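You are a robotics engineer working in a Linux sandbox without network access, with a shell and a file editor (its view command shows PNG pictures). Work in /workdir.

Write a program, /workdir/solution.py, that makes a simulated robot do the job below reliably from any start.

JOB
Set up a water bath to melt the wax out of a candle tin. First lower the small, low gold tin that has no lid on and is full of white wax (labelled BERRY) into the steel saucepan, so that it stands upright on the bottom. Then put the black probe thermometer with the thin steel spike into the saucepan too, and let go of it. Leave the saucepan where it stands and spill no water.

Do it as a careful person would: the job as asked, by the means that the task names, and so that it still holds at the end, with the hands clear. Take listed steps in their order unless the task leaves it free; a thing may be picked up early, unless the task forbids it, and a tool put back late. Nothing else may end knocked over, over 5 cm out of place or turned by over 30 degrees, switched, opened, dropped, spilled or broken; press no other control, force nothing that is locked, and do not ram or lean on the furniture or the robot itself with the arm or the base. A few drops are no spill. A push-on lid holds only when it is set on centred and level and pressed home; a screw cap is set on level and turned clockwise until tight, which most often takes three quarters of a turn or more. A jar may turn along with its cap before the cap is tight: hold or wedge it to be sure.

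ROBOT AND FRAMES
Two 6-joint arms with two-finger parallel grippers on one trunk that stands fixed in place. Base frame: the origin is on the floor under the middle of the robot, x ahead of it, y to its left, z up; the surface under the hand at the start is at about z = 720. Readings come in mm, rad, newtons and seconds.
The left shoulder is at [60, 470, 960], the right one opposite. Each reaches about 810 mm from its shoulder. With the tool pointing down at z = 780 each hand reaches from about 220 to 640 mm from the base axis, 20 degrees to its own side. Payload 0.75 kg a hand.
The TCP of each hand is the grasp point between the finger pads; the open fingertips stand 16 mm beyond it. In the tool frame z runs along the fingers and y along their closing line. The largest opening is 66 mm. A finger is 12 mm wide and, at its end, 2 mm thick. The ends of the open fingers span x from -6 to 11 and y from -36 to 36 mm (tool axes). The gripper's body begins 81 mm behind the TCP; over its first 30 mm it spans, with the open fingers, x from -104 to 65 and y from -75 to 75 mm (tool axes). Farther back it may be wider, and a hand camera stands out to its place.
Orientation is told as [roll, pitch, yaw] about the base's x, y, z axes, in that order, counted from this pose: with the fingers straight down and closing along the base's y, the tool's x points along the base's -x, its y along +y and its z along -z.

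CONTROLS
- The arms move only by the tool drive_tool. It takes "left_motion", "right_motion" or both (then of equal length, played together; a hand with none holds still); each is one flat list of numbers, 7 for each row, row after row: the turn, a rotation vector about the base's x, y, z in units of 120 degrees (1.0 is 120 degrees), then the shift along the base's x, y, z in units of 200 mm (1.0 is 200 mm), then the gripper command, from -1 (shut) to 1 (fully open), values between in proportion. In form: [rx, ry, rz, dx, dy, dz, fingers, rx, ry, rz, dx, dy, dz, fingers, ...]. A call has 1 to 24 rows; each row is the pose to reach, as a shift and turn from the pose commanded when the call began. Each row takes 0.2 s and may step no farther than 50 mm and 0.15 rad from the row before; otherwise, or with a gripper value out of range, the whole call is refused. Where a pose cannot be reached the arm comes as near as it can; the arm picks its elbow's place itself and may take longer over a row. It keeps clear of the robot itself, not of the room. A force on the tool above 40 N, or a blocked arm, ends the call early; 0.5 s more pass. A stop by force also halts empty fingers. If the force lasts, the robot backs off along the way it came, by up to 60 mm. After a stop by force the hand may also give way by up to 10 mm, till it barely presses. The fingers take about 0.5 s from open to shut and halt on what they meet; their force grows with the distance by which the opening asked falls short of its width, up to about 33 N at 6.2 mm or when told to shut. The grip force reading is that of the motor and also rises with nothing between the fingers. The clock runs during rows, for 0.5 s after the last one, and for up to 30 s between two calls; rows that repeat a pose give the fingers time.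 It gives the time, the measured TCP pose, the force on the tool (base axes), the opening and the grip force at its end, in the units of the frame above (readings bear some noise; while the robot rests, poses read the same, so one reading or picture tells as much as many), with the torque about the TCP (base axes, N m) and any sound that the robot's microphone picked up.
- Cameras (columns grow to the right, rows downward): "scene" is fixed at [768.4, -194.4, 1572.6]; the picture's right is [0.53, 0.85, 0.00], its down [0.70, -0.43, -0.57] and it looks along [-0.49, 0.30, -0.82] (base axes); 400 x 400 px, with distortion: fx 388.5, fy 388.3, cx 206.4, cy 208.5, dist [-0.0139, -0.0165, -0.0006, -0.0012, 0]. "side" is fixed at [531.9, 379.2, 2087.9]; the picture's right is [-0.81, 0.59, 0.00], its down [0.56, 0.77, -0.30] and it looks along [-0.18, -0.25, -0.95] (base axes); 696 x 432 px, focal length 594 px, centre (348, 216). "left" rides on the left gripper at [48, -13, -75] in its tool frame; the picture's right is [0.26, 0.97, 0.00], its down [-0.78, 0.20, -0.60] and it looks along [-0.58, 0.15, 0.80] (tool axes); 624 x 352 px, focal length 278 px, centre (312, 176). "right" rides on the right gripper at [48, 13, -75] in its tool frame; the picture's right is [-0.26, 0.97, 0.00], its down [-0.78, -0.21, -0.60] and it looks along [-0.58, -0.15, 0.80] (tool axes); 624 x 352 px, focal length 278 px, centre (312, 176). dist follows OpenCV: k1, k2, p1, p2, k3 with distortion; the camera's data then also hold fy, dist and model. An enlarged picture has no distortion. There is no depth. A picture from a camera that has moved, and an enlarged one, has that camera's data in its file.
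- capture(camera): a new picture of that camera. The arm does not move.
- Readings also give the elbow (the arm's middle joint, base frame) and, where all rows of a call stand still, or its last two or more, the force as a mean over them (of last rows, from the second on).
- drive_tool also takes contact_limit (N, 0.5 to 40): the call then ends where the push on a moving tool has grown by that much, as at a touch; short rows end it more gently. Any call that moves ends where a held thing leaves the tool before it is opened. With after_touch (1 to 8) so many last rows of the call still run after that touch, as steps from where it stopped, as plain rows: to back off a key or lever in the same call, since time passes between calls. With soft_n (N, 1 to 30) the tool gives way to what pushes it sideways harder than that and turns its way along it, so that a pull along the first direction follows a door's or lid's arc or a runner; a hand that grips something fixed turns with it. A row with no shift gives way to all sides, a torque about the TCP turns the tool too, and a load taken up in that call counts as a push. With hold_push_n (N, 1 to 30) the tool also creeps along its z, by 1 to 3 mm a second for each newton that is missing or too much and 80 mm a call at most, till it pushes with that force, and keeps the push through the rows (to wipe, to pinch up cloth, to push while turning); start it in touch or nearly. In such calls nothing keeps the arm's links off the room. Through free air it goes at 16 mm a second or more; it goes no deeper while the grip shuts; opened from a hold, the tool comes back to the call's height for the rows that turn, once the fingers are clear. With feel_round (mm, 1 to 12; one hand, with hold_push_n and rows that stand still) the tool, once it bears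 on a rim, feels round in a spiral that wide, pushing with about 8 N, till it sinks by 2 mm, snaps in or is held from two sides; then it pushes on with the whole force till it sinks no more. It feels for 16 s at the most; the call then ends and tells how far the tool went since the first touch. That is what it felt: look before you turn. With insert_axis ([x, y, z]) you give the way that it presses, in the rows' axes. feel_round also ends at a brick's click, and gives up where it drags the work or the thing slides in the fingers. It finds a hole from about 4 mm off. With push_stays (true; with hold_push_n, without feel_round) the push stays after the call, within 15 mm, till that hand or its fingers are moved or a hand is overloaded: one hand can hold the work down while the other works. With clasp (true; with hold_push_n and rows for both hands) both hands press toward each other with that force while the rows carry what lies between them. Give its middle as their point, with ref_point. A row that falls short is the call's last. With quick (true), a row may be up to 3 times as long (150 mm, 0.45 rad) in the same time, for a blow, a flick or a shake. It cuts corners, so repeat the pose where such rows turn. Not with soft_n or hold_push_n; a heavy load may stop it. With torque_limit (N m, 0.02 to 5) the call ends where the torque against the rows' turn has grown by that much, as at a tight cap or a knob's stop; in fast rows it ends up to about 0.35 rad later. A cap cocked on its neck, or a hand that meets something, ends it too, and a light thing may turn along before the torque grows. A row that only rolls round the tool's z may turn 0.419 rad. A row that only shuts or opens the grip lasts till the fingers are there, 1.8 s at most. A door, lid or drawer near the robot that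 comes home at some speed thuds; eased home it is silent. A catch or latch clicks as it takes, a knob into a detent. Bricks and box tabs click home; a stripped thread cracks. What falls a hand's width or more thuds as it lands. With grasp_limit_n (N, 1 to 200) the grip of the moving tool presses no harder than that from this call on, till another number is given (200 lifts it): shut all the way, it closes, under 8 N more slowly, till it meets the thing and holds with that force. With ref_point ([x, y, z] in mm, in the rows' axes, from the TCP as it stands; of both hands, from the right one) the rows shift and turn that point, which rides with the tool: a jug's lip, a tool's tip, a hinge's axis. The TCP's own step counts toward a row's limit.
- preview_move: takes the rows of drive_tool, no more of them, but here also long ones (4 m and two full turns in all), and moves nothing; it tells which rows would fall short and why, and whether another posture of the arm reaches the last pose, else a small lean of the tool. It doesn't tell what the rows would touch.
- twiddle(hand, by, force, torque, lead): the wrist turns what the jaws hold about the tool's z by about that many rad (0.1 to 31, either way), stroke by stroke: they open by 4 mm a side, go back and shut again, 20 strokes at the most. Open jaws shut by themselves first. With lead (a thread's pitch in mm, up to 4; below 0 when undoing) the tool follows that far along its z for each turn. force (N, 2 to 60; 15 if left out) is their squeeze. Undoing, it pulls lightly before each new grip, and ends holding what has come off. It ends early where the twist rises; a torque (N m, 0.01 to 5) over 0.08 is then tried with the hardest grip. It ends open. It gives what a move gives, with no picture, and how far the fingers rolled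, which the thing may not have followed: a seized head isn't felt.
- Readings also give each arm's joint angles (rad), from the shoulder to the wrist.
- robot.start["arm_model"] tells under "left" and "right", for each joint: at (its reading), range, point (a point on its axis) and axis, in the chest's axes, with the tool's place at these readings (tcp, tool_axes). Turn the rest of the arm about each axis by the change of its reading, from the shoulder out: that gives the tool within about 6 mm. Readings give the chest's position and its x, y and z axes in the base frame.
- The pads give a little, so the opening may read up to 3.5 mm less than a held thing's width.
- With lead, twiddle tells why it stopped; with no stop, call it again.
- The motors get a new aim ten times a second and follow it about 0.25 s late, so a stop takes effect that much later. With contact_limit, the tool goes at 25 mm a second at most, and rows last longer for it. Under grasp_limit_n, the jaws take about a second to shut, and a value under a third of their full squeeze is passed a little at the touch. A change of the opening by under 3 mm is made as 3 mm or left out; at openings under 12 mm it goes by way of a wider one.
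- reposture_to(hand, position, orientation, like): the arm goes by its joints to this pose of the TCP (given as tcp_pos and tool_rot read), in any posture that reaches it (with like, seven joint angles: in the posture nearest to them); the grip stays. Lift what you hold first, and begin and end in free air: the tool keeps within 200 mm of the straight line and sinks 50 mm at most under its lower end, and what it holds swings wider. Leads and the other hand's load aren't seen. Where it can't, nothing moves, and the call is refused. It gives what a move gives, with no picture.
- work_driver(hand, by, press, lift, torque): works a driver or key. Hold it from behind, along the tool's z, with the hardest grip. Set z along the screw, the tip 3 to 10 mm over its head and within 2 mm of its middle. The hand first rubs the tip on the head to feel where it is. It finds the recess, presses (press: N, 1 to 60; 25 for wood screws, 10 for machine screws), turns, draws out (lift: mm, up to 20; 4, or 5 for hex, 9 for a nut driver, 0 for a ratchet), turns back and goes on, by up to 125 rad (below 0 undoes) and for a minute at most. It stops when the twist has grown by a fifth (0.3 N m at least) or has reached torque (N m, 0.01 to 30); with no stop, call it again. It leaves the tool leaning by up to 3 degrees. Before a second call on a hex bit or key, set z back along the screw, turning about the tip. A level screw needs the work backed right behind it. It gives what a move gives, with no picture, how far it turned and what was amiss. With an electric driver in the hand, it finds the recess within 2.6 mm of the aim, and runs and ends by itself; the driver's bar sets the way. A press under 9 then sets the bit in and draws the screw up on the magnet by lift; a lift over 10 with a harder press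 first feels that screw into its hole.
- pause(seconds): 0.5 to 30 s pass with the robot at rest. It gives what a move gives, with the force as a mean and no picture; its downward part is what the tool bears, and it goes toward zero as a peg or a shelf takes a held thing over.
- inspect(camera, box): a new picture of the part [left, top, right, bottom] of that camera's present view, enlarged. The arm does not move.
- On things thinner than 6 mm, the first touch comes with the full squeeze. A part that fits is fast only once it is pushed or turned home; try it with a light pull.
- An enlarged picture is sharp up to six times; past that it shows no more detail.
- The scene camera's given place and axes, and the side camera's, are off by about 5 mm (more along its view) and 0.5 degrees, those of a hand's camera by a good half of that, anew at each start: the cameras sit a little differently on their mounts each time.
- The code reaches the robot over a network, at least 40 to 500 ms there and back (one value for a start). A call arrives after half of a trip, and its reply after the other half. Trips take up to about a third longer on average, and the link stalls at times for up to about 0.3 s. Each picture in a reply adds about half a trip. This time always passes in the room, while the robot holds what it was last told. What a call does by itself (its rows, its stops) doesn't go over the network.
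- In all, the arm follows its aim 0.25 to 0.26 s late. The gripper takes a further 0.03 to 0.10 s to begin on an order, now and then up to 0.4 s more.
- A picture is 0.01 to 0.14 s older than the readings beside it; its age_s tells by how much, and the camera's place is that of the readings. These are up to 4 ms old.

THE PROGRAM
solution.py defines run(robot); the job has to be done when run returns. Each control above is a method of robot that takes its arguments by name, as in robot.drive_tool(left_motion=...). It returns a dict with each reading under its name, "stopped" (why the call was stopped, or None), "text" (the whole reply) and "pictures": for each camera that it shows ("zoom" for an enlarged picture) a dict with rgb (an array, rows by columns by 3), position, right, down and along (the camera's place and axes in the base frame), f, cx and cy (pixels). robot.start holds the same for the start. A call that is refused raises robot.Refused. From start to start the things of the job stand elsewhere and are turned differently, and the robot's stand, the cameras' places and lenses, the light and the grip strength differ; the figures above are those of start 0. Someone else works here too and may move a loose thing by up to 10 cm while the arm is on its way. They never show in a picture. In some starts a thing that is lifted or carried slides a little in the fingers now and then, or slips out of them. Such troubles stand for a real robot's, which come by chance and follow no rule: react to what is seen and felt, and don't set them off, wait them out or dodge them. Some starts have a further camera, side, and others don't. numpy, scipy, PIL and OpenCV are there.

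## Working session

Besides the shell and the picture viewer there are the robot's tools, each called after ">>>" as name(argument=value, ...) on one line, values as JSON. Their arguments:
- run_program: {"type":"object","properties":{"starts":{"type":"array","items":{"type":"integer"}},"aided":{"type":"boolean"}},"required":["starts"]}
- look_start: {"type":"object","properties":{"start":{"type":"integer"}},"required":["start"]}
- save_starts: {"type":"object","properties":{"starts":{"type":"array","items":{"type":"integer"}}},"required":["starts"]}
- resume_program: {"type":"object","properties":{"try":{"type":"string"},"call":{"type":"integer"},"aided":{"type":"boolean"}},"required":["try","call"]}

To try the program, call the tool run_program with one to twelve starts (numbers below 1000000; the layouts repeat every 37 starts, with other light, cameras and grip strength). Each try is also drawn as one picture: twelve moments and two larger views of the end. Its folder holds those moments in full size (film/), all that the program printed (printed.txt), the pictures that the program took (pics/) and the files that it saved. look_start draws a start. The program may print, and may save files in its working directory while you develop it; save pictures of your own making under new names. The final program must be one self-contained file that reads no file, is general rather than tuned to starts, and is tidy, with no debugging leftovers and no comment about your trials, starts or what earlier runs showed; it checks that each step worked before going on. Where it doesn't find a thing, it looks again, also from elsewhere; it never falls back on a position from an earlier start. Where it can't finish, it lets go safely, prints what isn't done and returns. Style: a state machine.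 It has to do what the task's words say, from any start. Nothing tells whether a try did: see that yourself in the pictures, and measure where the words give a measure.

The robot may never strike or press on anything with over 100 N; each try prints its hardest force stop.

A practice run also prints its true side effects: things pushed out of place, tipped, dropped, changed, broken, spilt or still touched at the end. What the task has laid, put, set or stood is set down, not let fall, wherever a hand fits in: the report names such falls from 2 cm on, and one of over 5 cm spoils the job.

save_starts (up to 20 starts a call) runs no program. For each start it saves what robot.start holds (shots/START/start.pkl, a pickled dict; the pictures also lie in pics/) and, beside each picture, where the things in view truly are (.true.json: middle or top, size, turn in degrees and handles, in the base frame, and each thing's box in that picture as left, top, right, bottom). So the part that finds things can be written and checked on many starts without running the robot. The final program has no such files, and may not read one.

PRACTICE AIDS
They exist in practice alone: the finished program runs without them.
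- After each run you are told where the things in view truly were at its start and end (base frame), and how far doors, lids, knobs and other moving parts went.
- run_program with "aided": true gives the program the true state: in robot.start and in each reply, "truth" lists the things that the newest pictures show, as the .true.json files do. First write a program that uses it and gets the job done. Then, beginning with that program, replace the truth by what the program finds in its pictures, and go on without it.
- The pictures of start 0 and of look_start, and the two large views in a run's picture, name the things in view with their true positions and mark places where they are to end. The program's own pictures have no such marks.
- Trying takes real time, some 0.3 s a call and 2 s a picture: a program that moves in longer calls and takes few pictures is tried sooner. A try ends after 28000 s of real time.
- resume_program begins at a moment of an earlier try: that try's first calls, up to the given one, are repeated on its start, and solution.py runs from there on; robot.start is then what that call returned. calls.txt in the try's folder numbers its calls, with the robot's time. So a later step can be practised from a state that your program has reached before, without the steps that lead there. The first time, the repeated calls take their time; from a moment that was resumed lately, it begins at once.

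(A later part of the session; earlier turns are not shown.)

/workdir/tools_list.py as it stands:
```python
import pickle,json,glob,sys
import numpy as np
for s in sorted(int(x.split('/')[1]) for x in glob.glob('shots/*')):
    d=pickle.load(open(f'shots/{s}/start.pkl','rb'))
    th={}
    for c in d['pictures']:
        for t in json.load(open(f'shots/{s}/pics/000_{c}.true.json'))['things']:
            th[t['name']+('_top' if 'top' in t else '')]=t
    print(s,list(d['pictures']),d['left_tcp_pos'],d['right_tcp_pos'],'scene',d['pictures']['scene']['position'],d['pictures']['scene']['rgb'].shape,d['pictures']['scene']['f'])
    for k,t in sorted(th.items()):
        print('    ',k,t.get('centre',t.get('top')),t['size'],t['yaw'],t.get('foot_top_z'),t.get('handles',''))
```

```bash
cd /workdir; cat shots/1/pics/000_scene.true.json; echo; sed -i "s/t\['size'\],t\['yaw'\]/t.get('size'),t.get('yaw')/" tools_list.py; python3 tools_list.py
```

```text
{"time_s": 0.0, "things": [{"name": "candle tin", "centre": [544.0, -89.0, 738.0], "size": [58.0, 58.0, 35.0], "yaw": 4.0, "tilt": 0, "foot_top_z": [720.0, 755.0], "box": [116, 256, 141, 282]}, {"name": "saucepan", "top": [449.0, 273.0, 726.0], "size": [119.0, 119.0], "yaw": 178.0}, {"name": "probe thermometer", "centre": [355.0, -199.0, 728.0], "size": [193.0, 21.0, 17.0], "yaw": -159.0, "tilt": 0, "foot_top_z": [720.0, 737.0], "box": [138, 195, 171, 238]}, {"name": "saucepan", "centre": [377.0, 275.0, 763.0], "size": [336.0, 189.0, 87.0], "yaw": 178.0, "tilt": 0, "foot_top_z": [720.0, 807.0], "handles": [[279.0, 279.0, 793.0]], "box": [223, 255, 333, 372]}, {"name": "fresh tissue", "centre": [579.0, -600.0, 721.0], "corners": [[632.0, -556.0, 720.0], [530.0, -545.0, 721.0], [520.0, -644.0, 720.0], [623.0, -655.0, 720.0]], "top_z":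 723.0, "own_corners": [[530.0, -545.0, 721.0], [520.0, -644.0, 720.0], [623.0, -655.0, 720.0], [632.0, -556.0, 720.0]], "lies_open": 1.0, "box": [0, 179, 44, 207]}, {"name": "tape label", "centre": [480.0, -952.0, 722.0], "size": [48.0, 18.0, 3.0], "yaw": -99.0, "tilt": 0, "foot_top_z": [720.0, 724.0], "box": [-3, 135, 6, 143]}, {"name": "spoon", "centre": [590.0, -485.0, 729.0], "size": [189.0, 39.0, 18.0], "yaw": 6.0, "tilt": 0, "foot_top_z": [720.0, 738.0], "handles": [[564.0, -488.0, 728.0]], "box": [5, 194, 62, 226]}, {"name": "crumpled tissue", "centre": [605.0, 24.0, 729.0], "corners": [[632.0, -6.0, 720.0], [622.0, 58.0, 727.0], [578.0, 60.0, 726.0], [586.0, -5.0, 724.0]], "top_z": 740.0, "own_corners": [[578.0, 60.0, 726.0], [584.0, -3.0, 720.0], [632.0, -6.0, 720.0], [626.0, 49.0, 721.0]], "lies_open": 0.61, "box": [122, 298, 158, 327]}, {"name": "tape label", "centre": [544.0, -952.0, 722.0], "size": [48.0, 18.0, 4.0], "yaw": -79.0, "tilt": 0, "foot_top_z": [720.0, 725.0]}, {"name": "tongs", "centre": [665.0, -875.0, 735.0], "size": [269.0, 45.0, 30.0], "yaw": 4.0, "tilt": 0, "foot_top_z": [720.0, 750.0], "handles": [[634.0, -892.0, 735.0]]}, {"name": "tin lid", "centre": [745.0, -600.0, 769.0], "size": [67.0, 67.0, 12.0], "yaw": -50.0, "tilt": 0, "foot_top_z": [763.0, 775.0]}]}
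0 ['scene', 'right', 'left', 'side'] [345.1, 237.0, 1063.3] [288.6, -30.6, 1067.6] scene [ 768.4 -194.4 1572.6] (400, 400, 3) 388.5
     candle tin [517.0, -96.0, 738.0] [58.0, 58.0, 35.0] 122.0 [720.0, 755.0] 
     probe thermometer [280.0, -33.0, 728.0] [193.0, 21.0, 17.0] 118.0 [720.0, 737.0] 
     saucepan [388.0, 302.0, 763.0] [336.0, 189.0, 87.0] -163.0 [720.0, 807.0] [[295.0, 273.0, 793.0]]
     saucepan_top [457.0, 323.0, 726.0] [119.0, 119.0] -163.0 None 
     tin lid [400.0, -250.0, 726.0] [60.0, 60.0, 12.0] -90.0 [720.0, 732.0] 
1 ['scene', 'right', 'left', 'side'] [361.8, 208.8, 1019.4] [358.8, -673.9, 979.7] scene [ 870.   498.3 1520.4] (400, 400, 3) 393.3
     candle tin [544.0, -89.0, 738.0] [58.0, 58.0, 35.0] 4.0 [720.0, 755.0] 
     crumpled tissue [605.0, 24.0, 729.0] None None None 
     fresh tissue [579.0, -600.0, 721.0] None None None 
     probe thermometer [355.0, -199.0, 728.0] [193.0, 21.0, 17.0] -159.0 [720.0, 737.0] 
     saucepan [377.0, 275.0, 763.0] [336.0, 189.0, 87.0] 178.0 [720.0, 807.0] [[279.0, 279.0, 793.0]]
     saucepan_top [449.0, 273.0, 726.0] [119.0, 119.0] 178.0 None 
     spoon [590.0, -485.0, 729.0] [189.0, 39.0, 18.0] 6.0 [720.0, 738.0] [[564.0, -488.0, 728.0]]
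     tape label [544.0, -952.0, 722.0] [48.0, 18.0, 4.0] -79.0 [720.0, 725.0] 
     tin lid [745.0, -600.0, 769.0] [67.0, 67.0, 12.0] -50.0 [763.0, 775.0] 
     tongs [665.0, -875.0, 735.0] [269.0, 45.0, 30.0] 4.0 [720.0, 750.0] [[634.0, -892.0, 735.0]]
2 ['scene', 'right', 'left', 'side'] [329.2, 132.2, 1057.8] [395.8, -470.0, 1036.6] scene [ 798.4  464.1 1428.3] (400, 400, 3) 458.0
     candle tin [513.0, -129.0, 738.0] [58.0, 58.0, 35.0] -128.0 [720.0, 755.0] 
     crumpled tissue [555.0, -26.0, 729.0] None None None 
     fresh tissue [529.0, -650.0, 721.0] None None None 
     notebook [588.0, -390.0, 723.0] [165.0, 205.0, 6.0] -75.0 [720.0, 726.0] 
     notebook cover [588.0, -390.0, 726.0] None None None [[609.0, -469.0, 726.0]]
     paper tissue [615.0, -337.0, 720.0] None None None 
     probe thermometer [356.0, -133.0, 728.0] [193.0, 21.0, 17.0] -164.0 [720.0, 737.0] 
     saucepan [327.0, 100.0, 763.0] [336.0, 189.0, 87.0] -152.0 [720.0, 807.0] [[240.0, 54.0, 793.0]]
     saucepan_top [391.0, 134.0, 726.0] [119.0, 119.0] -152.0 None 
     spoon [540.0, -535.0, 729.0] [189.0, 39.0, 18.0] 6.0 [720.0, 738.0] [[514.0, -538.0, 728.0]]
     tin lid [745.0, -565.0, 769.0] [67.0, 67.0, 12.0] -90.0 [763.0, 775.0] 
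3 ['scene', 'right', 'left', 'side'] [304.0, 182.7, 1078.4] [288.5, -31.5, 1058.6] scene [ 744.7  423.7 1689.3] (400, 400, 3) 408.6
     candle tin [447.0, -35.0, 738.0] [58.0, 58.0, 35.0] -28.0 [720.0, 755.0] 
     probe thermometer [502.0, -254.0, 728.0] [193.0, 21.0, 17.0] -88.0 [720.0, 737.0] 
     saucepan [375.0, 275.0, 763.0] [336.0, 189.0, 87.0] -127.0 [720.0, 807.0] [[317.0, 196.0, 793.0]]
     saucepan_top [418.0, 333.0, 726.0] [119.0, 119.0] -127.0 None 
     tin lid [400.0, -250.0, 726.0] [60.0, 60.0, 12.0] -90.0 [720.0, 732.0] 
4 ['scene', 'right', 'left', 'side'] [334.9, 114.5, 992.4] [327.0, -135.3, 992.6] scene [ 883.8 -631.8 1739.8] (400, 400, 3) 545.7
     candle tin [367.0, -125.0, 738.0] [58.0, 58.0, 35.0] 133.0 [720.0, 755.0] 
     crumpled tissue [655.0, -76.0, 729.0] None None None 
     probe thermometer [510.0, -141.0, 728.0] [193.0, 21.0, 17.0] 101.0 [720.0, 737.0] 
     saucepan [476.0, 123.0, 763.0] [336.0, 189.0, 87.0] -9.0 [720.0, 807.0] [[573.0, 109.0, 793.0]]
     saucepan_top [405.0, 134.0, 726.0] [119.0, 119.0] -9.0 None 
     tin lid [450.0, -400.0, 726.0] [60.0, 60.0, 12.0] -90.0 [720.0, 732.0] 
5 ['scene', 'right', 'left', 'side'] [321.6, 149.3, 1052.0] [375.5, -185.0, 992.5] scene [ 759.9  574.7 1452.5] (400, 400, 3) 506.7
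     candle tin [396.0, -67.0, 738.0] [58.0, 58.0, 35.0] -159.0 [720.0, 755.0] 
     crumpled tissue [555.0, 24.0, 729.0] None None None 
     kitchen scale [719.0, -111.0, 741.0] [141.0, 203.0, 42.0] -83.0 [720.0, 762.0] 
     notebook [588.0, -340.0, 723.0] [165.0, 205.0, 6.0] -76.0 [720.0, 726.0] 
     notebook cover [588.0, -340.0, 726.0] None None None [[609.0, -420.0, 726.0]]
     paper tissue [615.0, -287.0, 720.0] None None None 
     probe thermometer [374.0, -192.0, 728.0] [193.0, 21.0, 17.0] -17.0 [720.0, 737.0] 
     rag [701.0, -224.0, 730.0] None None None 
     saucepan [370.0, 225.0, 763.0] [336.0, 189.0, 87.0] 94.0 [720.0, 807.0] [[363.0, 323.0, 793.0]]
     saucepan_top [374.0, 153.0, 726.0] [119.0, 119.0] 94.0 None 
     scale light button [662.0, -167.0, 744.0] None None None [[662.0, -167.0, 745.0]]
     scale power button [657.0, -133.0, 744.0] None None None [[657.0, -133.0, 745.0]]
     scale tare button [659.0, -150.0, 744.0] None None None [[659.0, -150.0, 745.0]]
     spoon [540.0, -485.0, 729.0] [189.0, 39.0, 18.0] 6.0 [720.0, 738.0] [[514.0, -488.0, 728.0]]
     tin lid [350.0, -300.0, 726.0] [60.0, 60.0, 12.0] -90.0 [720.0, 732.0] 
     wooden stick [734.0, -47.0, 765.0] [205.0, 25.0, 2.0] -108.0 [758.0, 773.0] 
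6 ['scene', 'right', 'left', 'side'] [339.1, 102.4, 1030.0] [396.0, -470.6, 1036.9] scene [ 772.6  400.5 1394.9] (400, 400, 3) 421.6
     candle tin [270.0, -78.0, 738.0] [58.0, 58.0, 35.0] -107.0 [720.0, 755.0] 
     crumpled tissue [555.0, -26.0, 729.0] None None None 
     fresh tissue [529.0, -650.0, 721.0] None None None 
     lighter [644.0, 18.0, 726.0] [82.0, 24.0, 11.0] -60.0 [720.0, 731.0] 
     notebook [588.0, -390.0, 723.0] [165.0, 205.0, 6.0] -75.0 [720.0, 726.0] 
     notebook cover [588.0, -390.0, 726.0] None None None [[609.0, -469.0, 726.0]]
     paper tissue [615.0, -337.0, 720.0] None None None 
     probe thermometer [352.0, -270.0, 728.0] [193.0, 21.0, 17.0] -4.0 [720.0, 737.0] 
     saucepan [339.0, 121.0, 763.0] [336.0, 189.0, 87.0] 165.0 [720.0, 807.0] [[245.0, 147.0, 793.0]]
     saucepan_top [409.0, 102.0, 726.0] [119.0, 119.0] 165.0 None 
     spoon [540.0, -535.0, 729.0] [189.0, 39.0, 18.0] 6.0 [720.0, 738.0] [[514.0, -538.0, 728.0]]
     tin lid [745.0, -565.0, 769.0] [67.0, 67.0, 12.0] -90.0 [763.0, 775.0] 
7 ['scene', 'right', 'left', 'side'] [349.5, 229.7, 1079.1] [277.8, -83.6, 1053.0] scene [ 813.4 -182.6 1548.5] (400, 400, 3) 425.8
     candle tin [344.0, -40.0, 738.0] [58.0, 58.0, 35.0] -165.0 [720.0, 755.0] 
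     probe thermometer [509.0, -76.0, 728.0] [193.0, 21.0, 17.0] -1.0 [720.0, 737.0] 
     saucepan [379.0, 224.0, 763.0] [336.0, 189.0, 87.0] 167.0 [720.0, 807.0] [[283.0, 245.0, 793.0]]
     saucepan_top [449.0, 208.0, 726.0] [119.0, 119.0] 167.0 None 
     tin lid [400.0, -300.0, 726.0] [60.0, 60.0, 12.0] -90.0 [720.0, 732.0] 
8 ['scene', 'right', 'left', 'side'] [315.5, 161.7, 1064.5] [371.6, -192.6, 1033.7] scene [ 713.4 -416.4 1542.8] (400, 400, 3) 379.7
     candle tin [318.0, -148.0, 738.0] [58.0, 58.0, 35.0] 86.0 [720.0, 755.0] 
     crumpled tissue [605.0, -26.0, 729.0] None None None 
     probe thermometer [512.0, -171.0, 728.0] [193.0, 21.0, 17.0] 86.0 [720.0, 737.0] 
     saucepan [403.0, 169.0, 763.0] [336.0, 189.0, 87.0] -16.0 [720.0, 807.0] [[497.0, 142.0, 793.0]]
     saucepan_top [334.0, 189.0, 726.0] [119.0, 119.0] -16.0 None 
     scale light button [712.0, -217.0, 744.0] None None None [[712.0, -217.0, 745.0]]
     scale power button [707.0, -183.0, 744.0] None None None [[707.0, -184.0, 745.0]]
     scale tare button [709.0, -200.0, 744.0] None None None [[709.0, -200.0, 745.0]]
     tin lid [400.0, -350.0, 726.0] [60.0, 60.0, 12.0] -90.0 [720.0, 732.0] 
9 ['scene', 'right', 'left', 'side'] [350.0, 228.9, 1080.7] [345.9, -691.6, 979.7] scene [ 800.7 -620.1 1717. ] (400, 400, 3) 545.7
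     candle tin [539.0, -113.0, 738.0] [58.0, 58.0, 35.0] 93.0 [720.0, 755.0] 
     fresh tissue [579.0, -600.0, 721.0] None None None 
     probe thermometer [366.0, -144.0, 728.0] [193.0, 21.0, 17.0] -163.0 [720.0, 737.0] 
     saucepan [381.0, 187.0, 763.0] [336.0, 189.0, 87.0] -167.0 [720.0, 807.0] [[285.0, 165.0, 793.0]]
     saucepan_top [451.0, 203.0, 726.0] [119.0, 119.0] -167.0 None 
     tongs [665.0, -875.0, 735.0] [269.0, 45.0, 30.0] 4.0 [720.0, 750.0] [[634.0, -892.0, 735.0]]
10 ['scene', 'right', 'left', 'side'] [318.1, 156.0, 1041.8] [332.1, -124.0, 992.5] scene [ 810.4 -432.2 1369.3] (400, 400, 3) 442.0
     candle tin [424.0, -122.0, 738.0] [58.0, 58.0, 35.0] 42.0 [720.0, 755.0] 
     crumpled tissue [605.0, -26.0, 729.0] None None None 
     probe thermometer [265.0, -175.0, 728.0] [193.0, 21.0, 17.0] 144.0 [720.0, 737.0] 
     saucepan [380.0, 198.0, 763.0] [336.0, 189.0, 87.0] 150.0 [720.0, 807.0] [[295.0, 248.0, 793.0]]
     saucepan_top [442.0, 162.0, 726.0] [119.0, 119.0] 150.0 None 
     thermometer hold button [297.0, -197.0, 738.0] None None None [[297.0, -197.0, 739.0]]
     tin lid [400.0, -350.0, 726.0] [60.0, 60.0, 12.0] -90.0 [720.0, 732.0] 
11 ['scene', 'right', 'left', 'side'] [372.3, 190.0, 1018.5] [338.3, -103.4, 1047.5] scene [ 656.   507.1 1536.3] (400, 400, 3) 491.3
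     black pen [702.0, 210.0, 725.0] [10.0, 10.0, 127.0] 111.0 [718.0, 732.0] 
     candle tin [430.0, -115.0, 738.0] [58.0, 58.0, 35.0] -91.0 [720.0, 755.0] 
     crumpled tissue [555.0, 24.0, 729.0] None None None 
     lighter [644.0, 68.0, 726.0] [82.0, 24.0, 11.0] -60.0 [720.0, 731.0] 
     lighter button [667.0, 40.0, 726.0] None None None 
     probe thermometer [423.0, -270.0, 728.0] [193.0, 21.0, 17.0] -97.0 [720.0, 737.0] 
     saucepan [335.0, 146.0, 763.0] [336.0, 189.0, 87.0] -112.0 [720.0, 807.0] [[298.0, 55.0, 793.0]]
     saucepan_top [362.0, 213.0, 726.0] [119.0, 119.0] -112.0 None 
     scale light button [662.0, -167.0, 744.0] None None None [[662.0, -167.0, 745.0]]
     scale power button [657.0, -133.0, 744.0] None None None [[657.0, -133.0, 745.0]]
     scale tare button [659.0, -150.0, 744.0] None None None [[659.0, -150.0, 745.0]]
     tin lid [350.0, -300.0, 726.0] [60.0, 60.0, 12.0] -90.0 [720.0, 732.0] 
12 ['scene', 'right', 'left', 'side'] [323.3, 265.9, 1104.7] [351.7, -40.0, 990.9] scene [ 917.8  592.1 1406.1] (400, 400, 3) 452.5
     candle tin [381.0, -17.0, 738.0] [58.0, 58.0, 35.0] 29.0 [720.0, 755.0] 
     crumpled tissue [605.0, 74.0, 729.0] None None None 
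     probe thermometer [567.0, -79.0, 728.0] [193.0, 21.0, 17.0] -53.0 [720.0, 737.0] 
     saucepan [430.0, 278.0, 763.0] [336.0, 189.0, 87.0] -178.0 [720.0, 807.0] [[332.0, 275.0, 793.0]]
     saucepan_top [502.0, 281.0, 726.0] [119.0, 119.0] -178.0 None 
     scale light button [712.0, -117.0, 744.0] None None None [[712.0, -117.0, 745.0]]
     scale power button [707.0, -83.0, 744.0] None None None [[707.0, -84.0, 745.0]]
     scale tare button [710.0, -100.0, 744.0] None None None [[709.0, -100.0, 745.0]]
     tin lid [400.0, -250.0, 726.0] [60.0, 60.0, 12.0] -90.0 [720.0, 732.0] 
13 ['scene', 'right', 'left', 'side'] [338.3, 105.8, 1032.3] [308.9, -173.7, 1094.8] scene [ 872.6 -699.2 1652.8] (400, 400, 3) 545.7
     candle tin [558.0, -114.0, 738.0] [58.0, 58.0, 35.0] -77.0 [720.0, 755.0] 
     crumpled tissue [605.0, -26.0, 729.0] None None None 
     probe thermometer [279.0, -177.0, 728.0] [193.0, 21.0, 17.0] 148.0 [720.0, 737.0] 
     saucepan [389.0, 111.0, 763.0] [336.0, 189.0, 87.0] 89.0 [720.0, 807.0] [[391.0, 209.0, 793.0]]
     saucepan_top [388.0, 39.0, 726.0] [119.0, 119.0] 89.0 None 
     tin lid [400.0, -350.0, 726.0] [60.0, 60.0, 12.0] -90.0 [720.0, 732.0] 
14 ['scene', 'right', 'left', 'side'] [278.9, 80.9, 1078.7] [420.6, -266.4, 1018.6] scene [ 919.6 -285.3 1463.5] (400, 400, 3) 457.4
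     candle tin [404.0, -119.0, 738.0] [58.0, 58.0, 35.0] -152.0 [720.0, 755.0] 
     crumpled tissue [605.0, -26.0, 729.0] None None None 
     notebook [638.0, -390.0, 723.0] [165.0, 205.0, 6.0] -76.0 [720.0, 726.0] 
     notebook cover [638.0, -390.0, 726.0] None None None [[659.0, -470.0, 726.0]]
     paper tissue [665.0, -337.0, 720.0] None None None 
     probe thermometer [524.0, -175.0, 728.0] [193.0, 21.0, 17.0] 75.0 [720.0, 737.0] 
     rag [751.0, -274.0, 730.0] None None None 
     saucepan [377.0, 77.0, 763.0] [336.0, 189.0, 87.0] 169.0 [720.0, 807.0] [[281.0, 95.0, 793.0]]
     saucepan_top [448.0, 64.0, 726.0] [119.0, 119.0] 169.0 None 
     scale light button [712.0, -217.0, 744.0] None None None [[712.0, -217.0, 745.0]]
     scale power button [707.0, -183.0, 744.0] None None None [[707.0, -184.0, 745.0]]
     scale tare button [709.0, -200.0, 744.0] None None None [[709.0, -200.0, 745.0]]
     spoon [590.0, -535.0, 729.0] [189.0, 39.0, 18.0] 6.0 [720.0, 738.0] [[564.0, -538.0, 728.0]]
     tin lid [400.0, -350.0, 726.0] [60.0, 60.0, 12.0] -90.0 [720.0, 732.0] 
15 ['scene', 'right', 'left', 'side'] [370.1, 324.5, 1079.4] [348.0, -63.2, 1029.0] scene [ 803.9  239.8 1530.6] (400, 400, 3) 458.0
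     candle tin [239.0, -55.0, 738.0] [58.0, 58.0, 35.0] -180.0 [720.0, 755.0] 
     crumpled tissue [555.0, 24.0, 729.0] None None None 
     lighter [644.0, 68.0, 726.0] [82.0, 24.0, 11.0] -60.0 [720.0, 731.0] 
     lighter button [667.0, 40.0, 726.0] None None None 
     probe thermometer [317.0, -19.0, 728.0] [193.0, 21.0, 17.0] 105.0 [720.0, 737.0] 
     saucepan [372.0, 228.0, 763.0] [336.0, 189.0, 87.0] 8.0 [720.0, 807.0] [[469.0, 242.0, 793.0]]
     saucepan_top [301.0, 218.0, 726.0] [119.0, 119.0] 8.0 None 
     scale light button [662.0, -167.0, 744.0] None None None [[662.0, -167.0, 745.0]]
     scale power button [657.0, -133.0, 744.0] None None None [[657.0, -133.0, 745.0]]
     scale tare button [660.0, -150.0, 744.0] None None None [[659.0, -150.0, 745.0]]
     thermometer power button [337.0, -92.0, 738.0] None None None [[337.0, -92.0, 739.0]]
     tin lid [350.0, -300.0, 726.0] [60.0, 60.0, 12.0] -90.0 [720.0, 732.0] 
16 ['scene', 'right', 'left', 'side'] [327.7, 135.3, 992.5] [339.4, -100.5, 992.3] scene [ 765.   592.8 1389.2] (400, 400, 3) 539.8
     candle tin [360.0, -64.0, 738.0] [58.0, 58.0, 35.0] -84.0 [720.0, 755.0] 
     crumpled tissue [555.0, 24.0, 729.0] None None None 
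     lighter [644.0, 68.0, 726.0] [82.0, 24.0, 11.0] -60.0 [720.0, 731.0] 
     notebook [588.0, -340.0, 723.0] [165.0, 205.0, 6.0] -75.0 [720.0, 726.0] 
     notebook cover [588.0, -340.0, 726.0] None None None [[609.0, -419.0, 726.0]]
     paper tissue [615.0, -287.0, 720.0] None None None 
     probe thermometer [230.0, -146.0, 728.0] [193.0, 21.0, 17.0] 134.0 [720.0, 737.0] 
     saucepan [369.0, 233.0, 763.0] [336.0, 189.0, 87.0] 105.0 [720.0, 807.0] [[344.0, 327.0, 793.0]]
     saucepan_top [388.0, 163.0, 726.0] [119.0, 119.0] 105.0 None 
     scale light button [662.0, -167.0, 744.0] None None None [[662.0, -167.0, 745.0]]
     scale power button [657.0, -133.0, 744.0] None None None [[657.0, -133.0, 745.0]]
     scale tare button [660.0, -150.0, 744.0] None None None [[659.0, -150.0, 745.0]]
     tin lid [350.0, -300.0, 726.0] [60.0, 60.0, 12.0] -90.0 [720.0, 732.0] 
17 ['scene', 'right', 'left', 'side'] [305.4, 180.2, 1076.6] [378.4, -177.5, 992.8] scene [ 848.1  550.4 1313. ] (400, 400, 3) 482.8
     candle tin [465.0, -107.0, 738.0] [58.0, 58.0, 35.0] 88.0 [720.0, 755.0] 
     crumpled tissue [555.0, 24.0, 729.0] None None None 
     kitchen scale [719.0, -111.0, 741.0] [141.0, 203.0, 42.0] -83.0 [720.0, 762.0] 
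     notebook [588.0, -340.0, 723.0] [165.0, 205.0, 6.0] -76.0 [720.0, 726.0] 
     notebook cover [588.0, -340.0, 726.0] None None None [[609.0, -420.0, 726.0]]
     paper tissue [615.0, -287.0, 720.0] None None None 
     probe thermometer [296.0, -55.0, 728.0] [193.0, 21.0, 17.0] 139.0 [720.0, 737.0] 
     rag [701.0, -224.0, 730.0] None None None 
     saucepan [400.0, 222.0, 763.0] [336.0, 189.0, 87.0] 90.0 [720.0, 807.0] [[400.0, 320.0, 793.0]]
     saucepan_top [400.0, 150.0, 726.0] [119.0, 119.0] 90.0 None 
     scale light button [662.0, -167.0, 744.0] None None None [[662.0, -167.0, 745.0]]
     scale power button [657.0, -133.0, 744.0] None None None [[657.0, -133.0, 745.0]]
     scale tare button [659.0, -150.0, 744.0] None None None [[659.0, -150.0, 745.0]]
     spoon [540.0, -485.0, 729.0] [189.0, 39.0, 18.0] 6.0 [720.0, 738.0] [[514.0, -488.0, 728.0]]
     tin lid [350.0, -300.0, 726.0] [60.0, 60.0, 12.0] -90.0 [720.0, 732.0] 
     wooden stick [734.0, -47.0, 765.0] [205.0, 25.0, 2.0] -108.0 [758.0, 773.0] 
18 ['scene', 'right', 'left', 'side'] [274.9, 93.0, 1066.4] [313.6, -165.1, 1100.5] scene [ 319.5  650.7 1291.8] (400, 400, 3) 525.0
     candle tin [409.0, -79.0, 738.0] [58.0, 58.0, 35.0] -17.0 [720.0, 755.0] 
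     probe thermometer [342.0, -228.0, 728.0] [193.0, 21.0, 17.0] -166.0 [720.0, 737.0] 
     saucepan [376.0, 115.0, 763.0] [336.0, 189.0, 87.0] 179.0 [720.0, 807.0] [[278.0, 115.0, 793.0]]
     saucepan_top [448.0, 114.0, 726.0] [119.0, 119.0] 179.0 None 
     tin lid [350.0, -350.0, 726.0] [60.0, 60.0, 12.0] -90.0 [720.0, 732.0] 
19 ['scene', 'right', 'left', 'side'] [402.0, 212.8, 991.8] [324.3, -142.1, 992.5] scene [ 630.  -321.2 1570.5] (400, 400, 3) 441.6
     black pen [752.0, 160.0, 725.0] [10.0, 10.0, 127.0] 111.0 [718.0, 732.0] 
     candle tin [509.0, -118.0, 738.0] [58.0, 58.0, 35.0] 17.0 [720.0, 755.0] 
     crumpled tissue [605.0, -26.0, 729.0] None None None 
     lighter [694.0, 18.0, 726.0] [82.0, 24.0, 11.0] -60.0 [720.0, 731.0] 
     probe thermometer [313.0, -119.0, 728.0] [193.0, 21.0, 17.0] 86.0 [720.0, 737.0] 
     saucepan [375.0, 167.0, 763.0] [336.0, 189.0, 87.0] 150.0 [720.0, 807.0] [[290.0, 216.0, 793.0]]
     saucepan_top [437.0, 131.0, 726.0] [119.0, 119.0] 150.0 None 
     thermometer hold button [310.0, -157.0, 738.0] None None None [[310.0, -157.0, 739.0]]
     thermometer power button [307.0, -195.0, 738.0] None None None [[307.0, -195.0, 739.0]]
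     tin lid [400.0, -350.0, 726.0] [60.0, 60.0, 12.0] -90.0 [720.0, 732.0] 
20 ['scene', 'right', 'left', 'side'] [341.1, 95.3, 991.2] [381.5, -170.2, 992.4] scene [ 916.5  290.1 1378.3] (400, 400, 3) 545.7
     candle tin [550.0, -104.0, 738.0] [58.0, 58.0, 35.0] 100.0 [720.0, 755.0] 
     crumpled tissue [655.0, 24.0, 729.0] None None None 
     notebook [688.0, -340.0, 723.0] [165.0, 205.0, 6.0] -76.0 [720.0, 726.0] 
     notebook cover [688.0, -340.0, 726.0] None None None [[709.0, -420.0, 726.0]]
     paper tissue [715.0, -287.0, 720.0] None None None 
     probe thermometer [357.0, -125.0, 728.0] [193.0, 21.0, 17.0] 161.0 [720.0, 737.0] 
     saucepan [405.0, 79.0, 763.0] [336.0, 189.0, 87.0] 175.0 [720.0, 807.0] [[308.0, 87.0, 793.0]]
     saucepan_top [477.0, 73.0, 726.0] [119.0, 119.0] 175.0 None 
     scale power button [757.0, -133.0, 744.0] None None None [[757.0, -134.0, 745.0]]
     thermometer hold button [393.0, -138.0, 738.0] None None None [[393.0, -138.0, 739.0]]
     thermometer power button [429.0, -150.0, 738.0] None None None [[429.0, -150.0, 739.0]]
     tin lid [450.0, -300.0, 726.0] [60.0, 60.0, 12.0] -90.0 [720.0, 732.0] 
21 ['scene', 'right', 'left', 'side'] [264.1, 120.7, 1089.8] [383.0, -168.3, 992.2] scene [ 325.5  575.1 1606.2] (400, 400, 3) 501.4
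     candle tin [401.0, -42.0, 738.0] [58.0, 58.0, 35.0] 165.0 [720.0, 755.0] 
     crumpled tissue [505.0, 24.0, 729.0] None None None 
     kitchen scale [669.0, -111.0, 741.0] [141.0, 203.0, 42.0] -83.0 [720.0, 762.0] 
     notebook [538.0, -340.0, 723.0] [165.0, 205.0, 6.0] -76.0 [720.0, 726.0] 
     notebook cover [538.0, -340.0, 726.0] None None None [[559.0, -420.0, 726.0]]
     paper tissue [565.0, -287.0, 720.0] None None None 
     probe thermometer [357.0, -145.0, 728.0] [193.0, 21.0, 17.0] -156.0 [720.0, 737.0] 
     rag [651.0, -224.0, 730.0] None None None 
     saucepan [312.0, 192.0, 763.0] [336.0, 189.0, 87.0] 92.0 [720.0, 807.0] [[309.0, 290.0, 793.0]]
     saucepan_top [314.0, 120.0, 726.0] [119.0, 119.0] 92.0 None 
     scale light button [612.0, -167.0, 744.0] None None None [[612.0, -167.0, 745.0]]
     scale power button [607.0, -133.0, 744.0] None None None [[607.0, -133.0, 745.0]]
     scale tare button [609.0, -150.0, 744.0] None None None [[609.0, -150.0, 745.0]]
     thermometer hold button [392.0, -129.0, 738.0] None None None [[392.0, -129.0, 739.0]]
     tin lid [300.0, -300.0, 726.0] [60.0, 60.0, 12.0] -90.0 [720.0, 732.0] 
     wooden stick [684.0, -47.0, 765.0] [205.0, 25.0, 2.0] -108.0 [758.0, 773.0] 
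22 ['scene', 'right', 'left', 'side'] [350.8, 228.1, 1021.4] [281.9, -68.4, 1056.8] scene [ 870.9 -165.7 1471.6] (400, 400, 3) 442.7
     candle tin [475.0, 34.0, 738.0] [58.0, 58.0, 35.0] 33.0 [720.0, 755.0] 
     crumpled tissue [605.0, 74.0, 729.0] None None None 
     probe thermometer [278.0, -90.0, 728.0] [193.0, 21.0, 17.0] -170.0 [720.0, 737.0] 
     saucepan [461.0, 291.0, 763.0] [336.0, 189.0, 87.0] 87.0 [720.0, 807.0] [[465.0, 389.0, 793.0]]
     saucepan_top [458.0, 219.0, 726.0] [119.0, 119.0] 87.0 None 
     tin lid [400.0, -250.0, 726.0] [60.0, 60.0, 12.0] -90.0 [720.0, 732.0] 
23 ['scene', 'right', 'left', 'side'] [326.5, 137.5, 1058.4] [352.5, -226.3, 1072.7] scene [ 791.3  262.9 1520.4] (400, 400, 3) 478.1
     candle tin [473.0, -138.0, 738.0] [58.0, 58.0, 35.0] 73.0 [720.0, 755.0] 
     crumpled tissue [555.0, 24.0, 729.0] None None None 
     notebook [588.0, -340.0, 723.0] [165.0, 205.0, 6.0] -76.0 [720.0, 726.0] 
     notebook cover [588.0, -340.0, 726.0] None None None [[609.0, -420.0, 726.0]]
     paper tissue [615.0, -287.0, 720.0] None None None 
     probe thermometer [279.0, -114.0, 728.0] [193.0, 21.0, 17.0] -170.0 [720.0, 737.0] 
     saucepan [384.0, 132.0, 763.0] [336.0, 189.0, 87.0] 80.0 [720.0, 807.0] [[400.0, 229.0, 793.0]]
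     saucepan_top [372.0, 61.0, 726.0] [119.0, 119.0] 80.0 None 
     tin lid [350.0, -300.0, 726.0] [60.0, 60.0, 12.0] -90.0 [720.0, 732.0] 
24 ['scene', 'right', 'left', 'side'] [348.3, 231.9, 1057.5] [343.8, -80.5, 991.1] scene [ 908.2  511.7 1305.1] (400, 400, 3) 545.7
     candle tin [322.0, -79.0, 738.0] [58.0, 58.0, 35.0] -91.0 [720.0, 755.0] 
     crumpled tissue [605.0, 24.0, 729.0] None None None 
     probe thermometer [469.0, -50.0, 728.0] [193.0, 21.0, 17.0] 129.0 [720.0, 737.0] 
     saucepan [477.0, 176.0, 763.0] [336.0, 189.0, 87.0] 3.0 [720.0, 807.0] [[575.0, 181.0, 793.0]]
     saucepan_top [405.0, 173.0, 726.0] [119.0, 119.0] 3.0 None 
     scale light button [712.0, -167.0, 744.0] None None None [[712.0, -167.0, 745.0]]
     scale power button [707.0, -133.0, 744.0] None None None [[707.0, -133.0, 745.0]]
     scale tare button [710.0, -150.0, 744.0] None None None [[709.0, -150.0, 745.0]]
     tin lid [400.0, -300.0, 726.0] [60.0, 60.0, 12.0] -90.0 [720.0, 732.0] 
25 ['scene', 'right', 'left', 'side'] [329.2, 130.8, 992.6] [279.6, -76.1, 1066.3] scene [ 878.1 -148.2 1593.1] (400, 400, 3) 404.9
     candle tin [569.0, -160.0, 738.0] [58.0, 58.0, 35.0] 152.0 [720.0, 755.0] 
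     crumpled tissue [655.0, 24.0, 729.0] None None None 
     probe thermometer [327.0, -246.0, 728.0] [193.0, 21.0, 17.0] -106.0 [720.0, 737.0] 
     saucepan [505.0, 235.0, 763.0] [336.0, 189.0, 87.0] -178.0 [720.0, 807.0] [[407.0, 231.0, 793.0]]
     saucepan_top [577.0, 238.0, 726.0] [119.0, 119.0] -178.0 None 
     tin lid [450.0, -300.0, 726.0] [60.0, 60.0, 12.0] -90.0 [720.0, 732.0] 
26 ['scene', 'right', 'left', 'side'] [408.5, 333.7, 1051.0] [338.5, -102.8, 991.7] scene [ 853.   -58.6 1498.7] (400, 400, 3) 414.8
     candle tin [480.0, -79.0, 738.0] [58.0, 58.0, 35.0] 73.0 [720.0, 755.0] 
     crumpled tissue [555.0, 24.0, 729.0] None None None 
     lighter [644.0, 68.0, 726.0] [82.0, 24.0, 11.0] -60.0 [720.0, 731.0] 
     notebook [588.0, -340.0, 723.0] [165.0, 205.0, 6.0] -75.0 [720.0, 726.0] 
     notebook cover [588.0, -340.0, 726.0] None None None [[609.0, -419.0, 726.0]]
     paper tissue [615.0, -287.0, 720.0] None None None 
     probe thermometer [229.0, -46.0, 728.0] [193.0, 21.0, 17.0] 140.0 [720.0, 737.0] 
     saucepan [365.0, 239.0, 763.0] [336.0, 189.0, 87.0] 17.0 [720.0, 807.0] [[458.0, 268.0, 793.0]]
     saucepan_top [296.0, 217.0, 726.0] [119.0, 119.0] 17.0 None 
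     scale light button [662.0, -167.0, 744.0] None None None [[662.0, -167.0, 745.0]]
     scale power button [657.0, -133.0, 744.0] None None None [[657.0, -133.0, 745.0]]
     scale tare button [660.0, -150.0, 744.0] None None None [[659.0, -150.0, 745.0]]
     tin lid [350.0, -300.0, 726.0] [60.0, 60.0, 12.0] -90.0 [720.0, 732.0] 
```

```bash
cd /workdir; mkdir -p v; cat > mont.py <<'E'
import sys,cv2,numpy as np
def mont(ims,cols,scale=1.0):
    ims=[cv2.resize(i,None,fx=scale,fy=scale,interpolation=cv2.INTER_AREA if scale<1 else cv2.INTER_CUBIC) if scale!=1 else i for i in ims]
    h=max(i.shape[0] for i in ims);w=max(i.shape[1] for i in ims)
    rows=(len(ims)+cols-1)//cols
    o=np.zeros((rows*h,cols*w,3),np.uint8)
    for k,i in enumerate(ims):
        o[(k//cols)*h:(k//cols)*h+i.shape[0],(k%cols)*w:(k%cols)*w+i.shape[1]]=i
    return o
if __name__=='__main__':
    out,cols,scale=sys.argv[1],int(sys.argv[2]),float(sys.argv[3])
    ims=[]
    for f in sys.argv[4:]:
        i=cv2.imread(f); cv2.putText(i,f[-32:],(3,14),0,0.45,(0,255,0),1); ims.append(i)
    cv2.imwrite(out,mont(ims,cols,scale))
E
python3 mont.py v/a.png 4 1 $(for i in $(seq 0 11); do echo shots/$i/pics/000_scene.png; done)
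python3 mont.py v/b.png 3 0.8 $(for i in $(seq 0 11); do echo shots/$i/pics/000_side.png; done)
```

```text
(no output)
```

View /workdir/v/a.png

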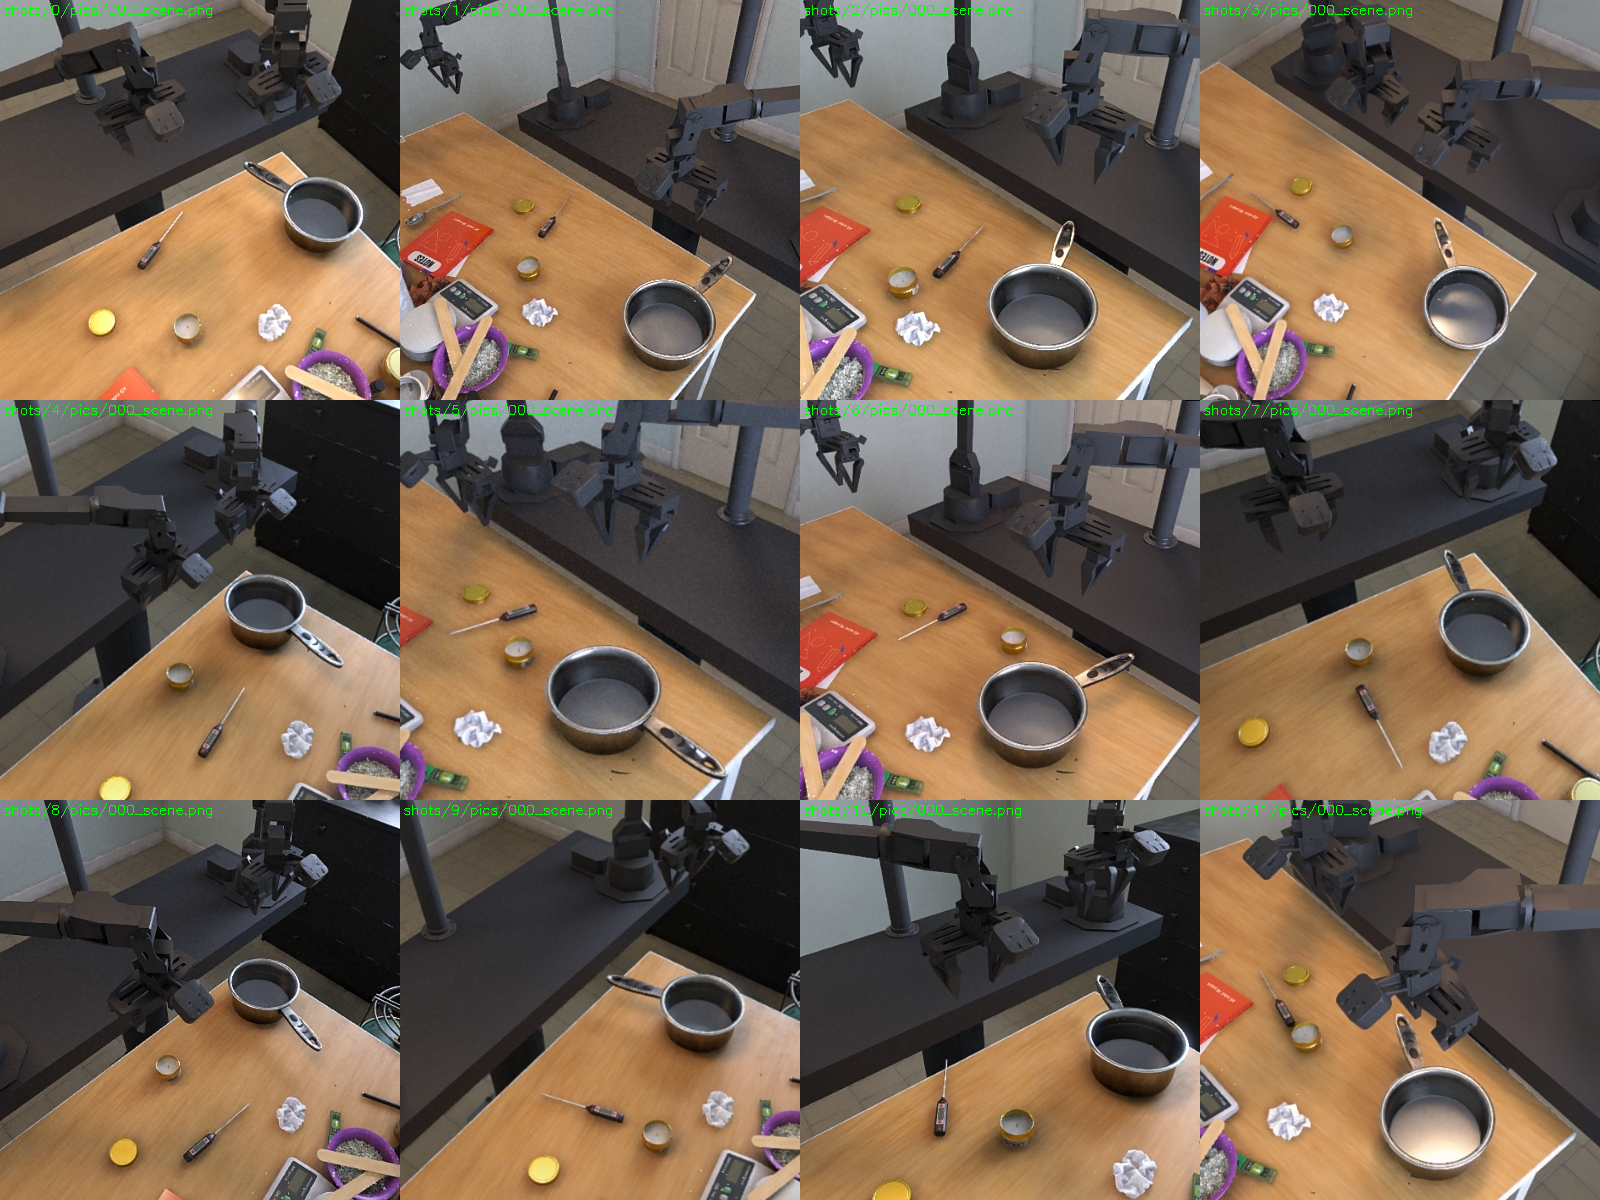

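View /workdir/v/b.png

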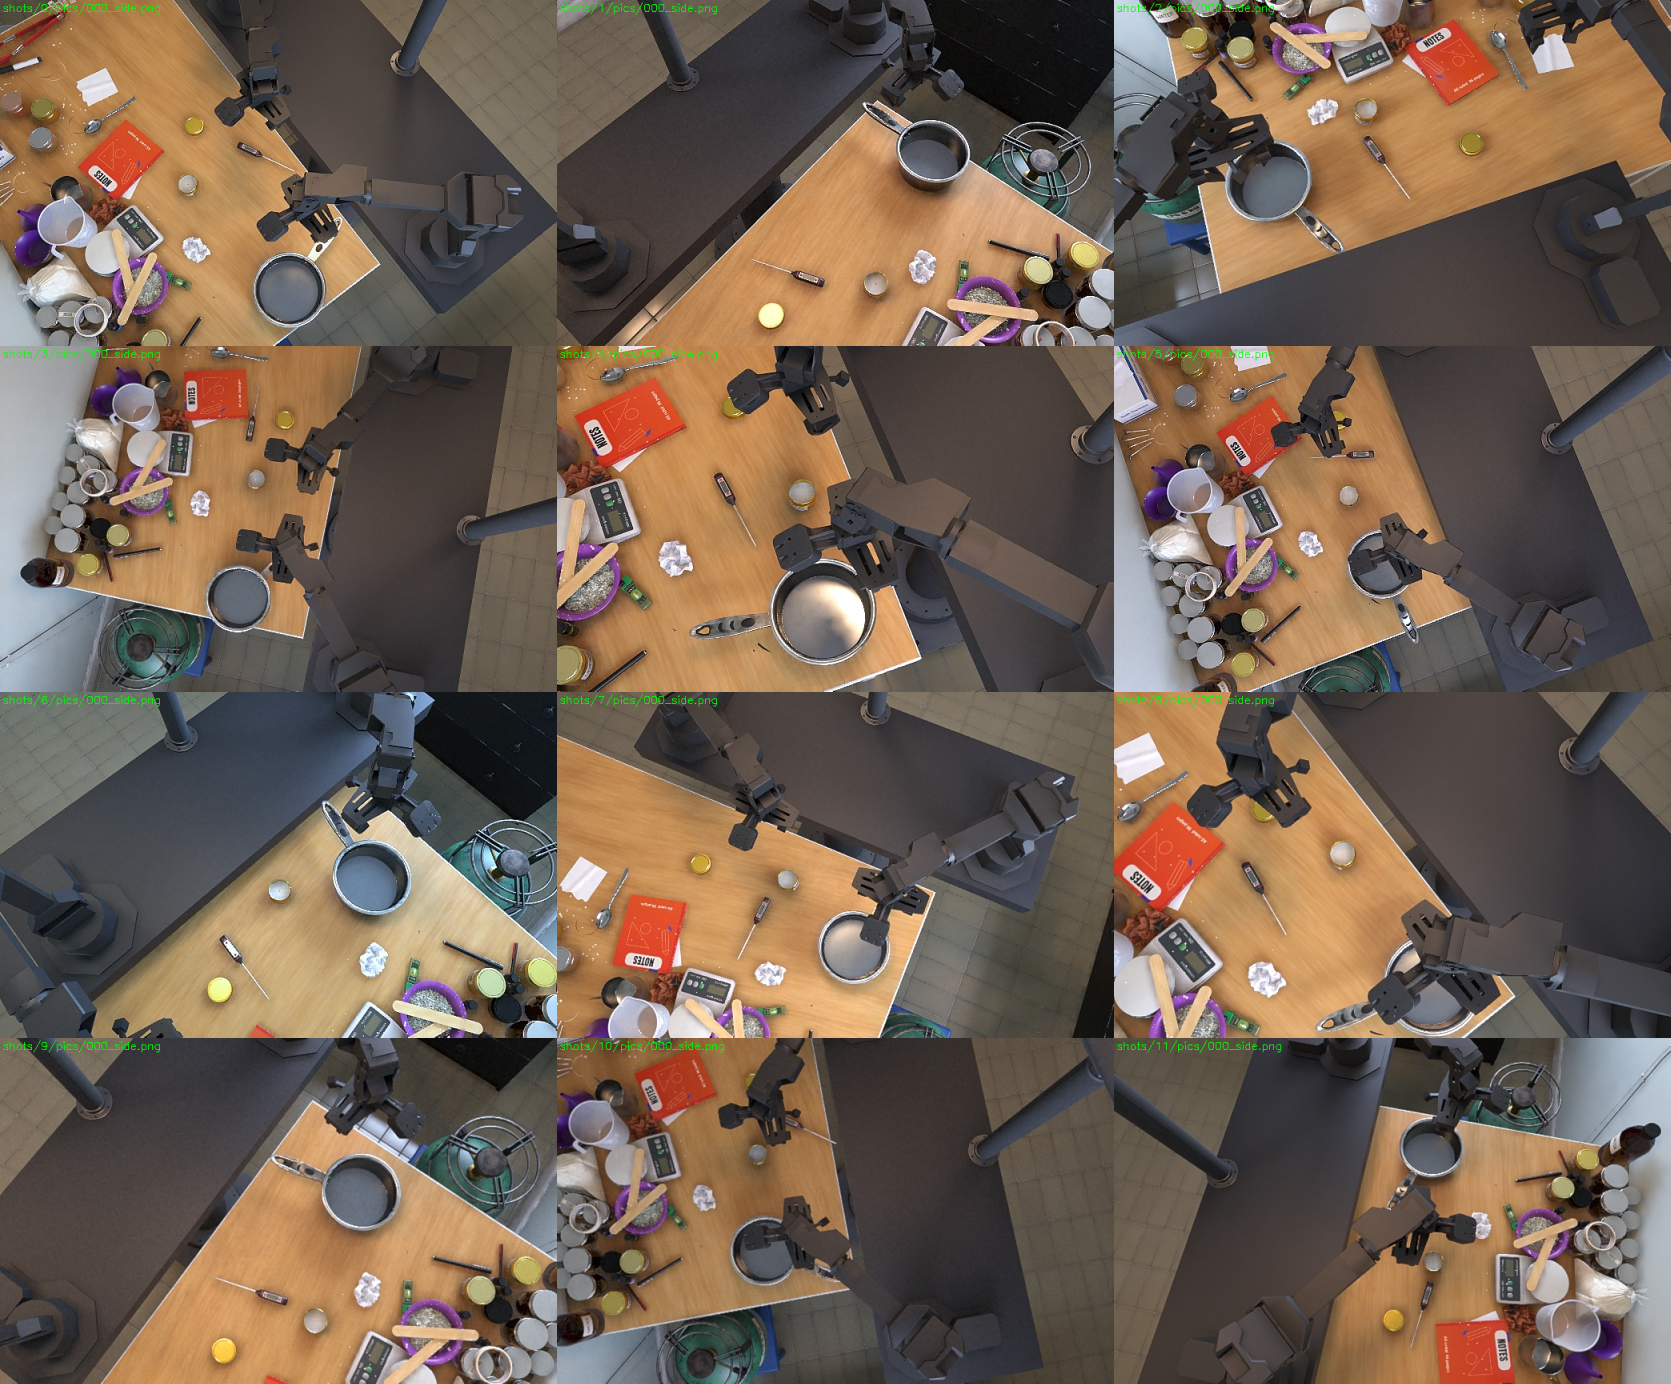

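```bash
cd /workdir; python3 mont.py v/a.png 5 0.9 $(for i in $(seq 12 26); do echo shots/$i/pics/000_scene.png; done)
python3 mont.py v/b.png 3 0.9 $(for i in 1 2 4 5 8 10; do echo shots/$i/pics/000_right.png shots/$i/pics/000_left.png; done)
```

```text
(no output)
```

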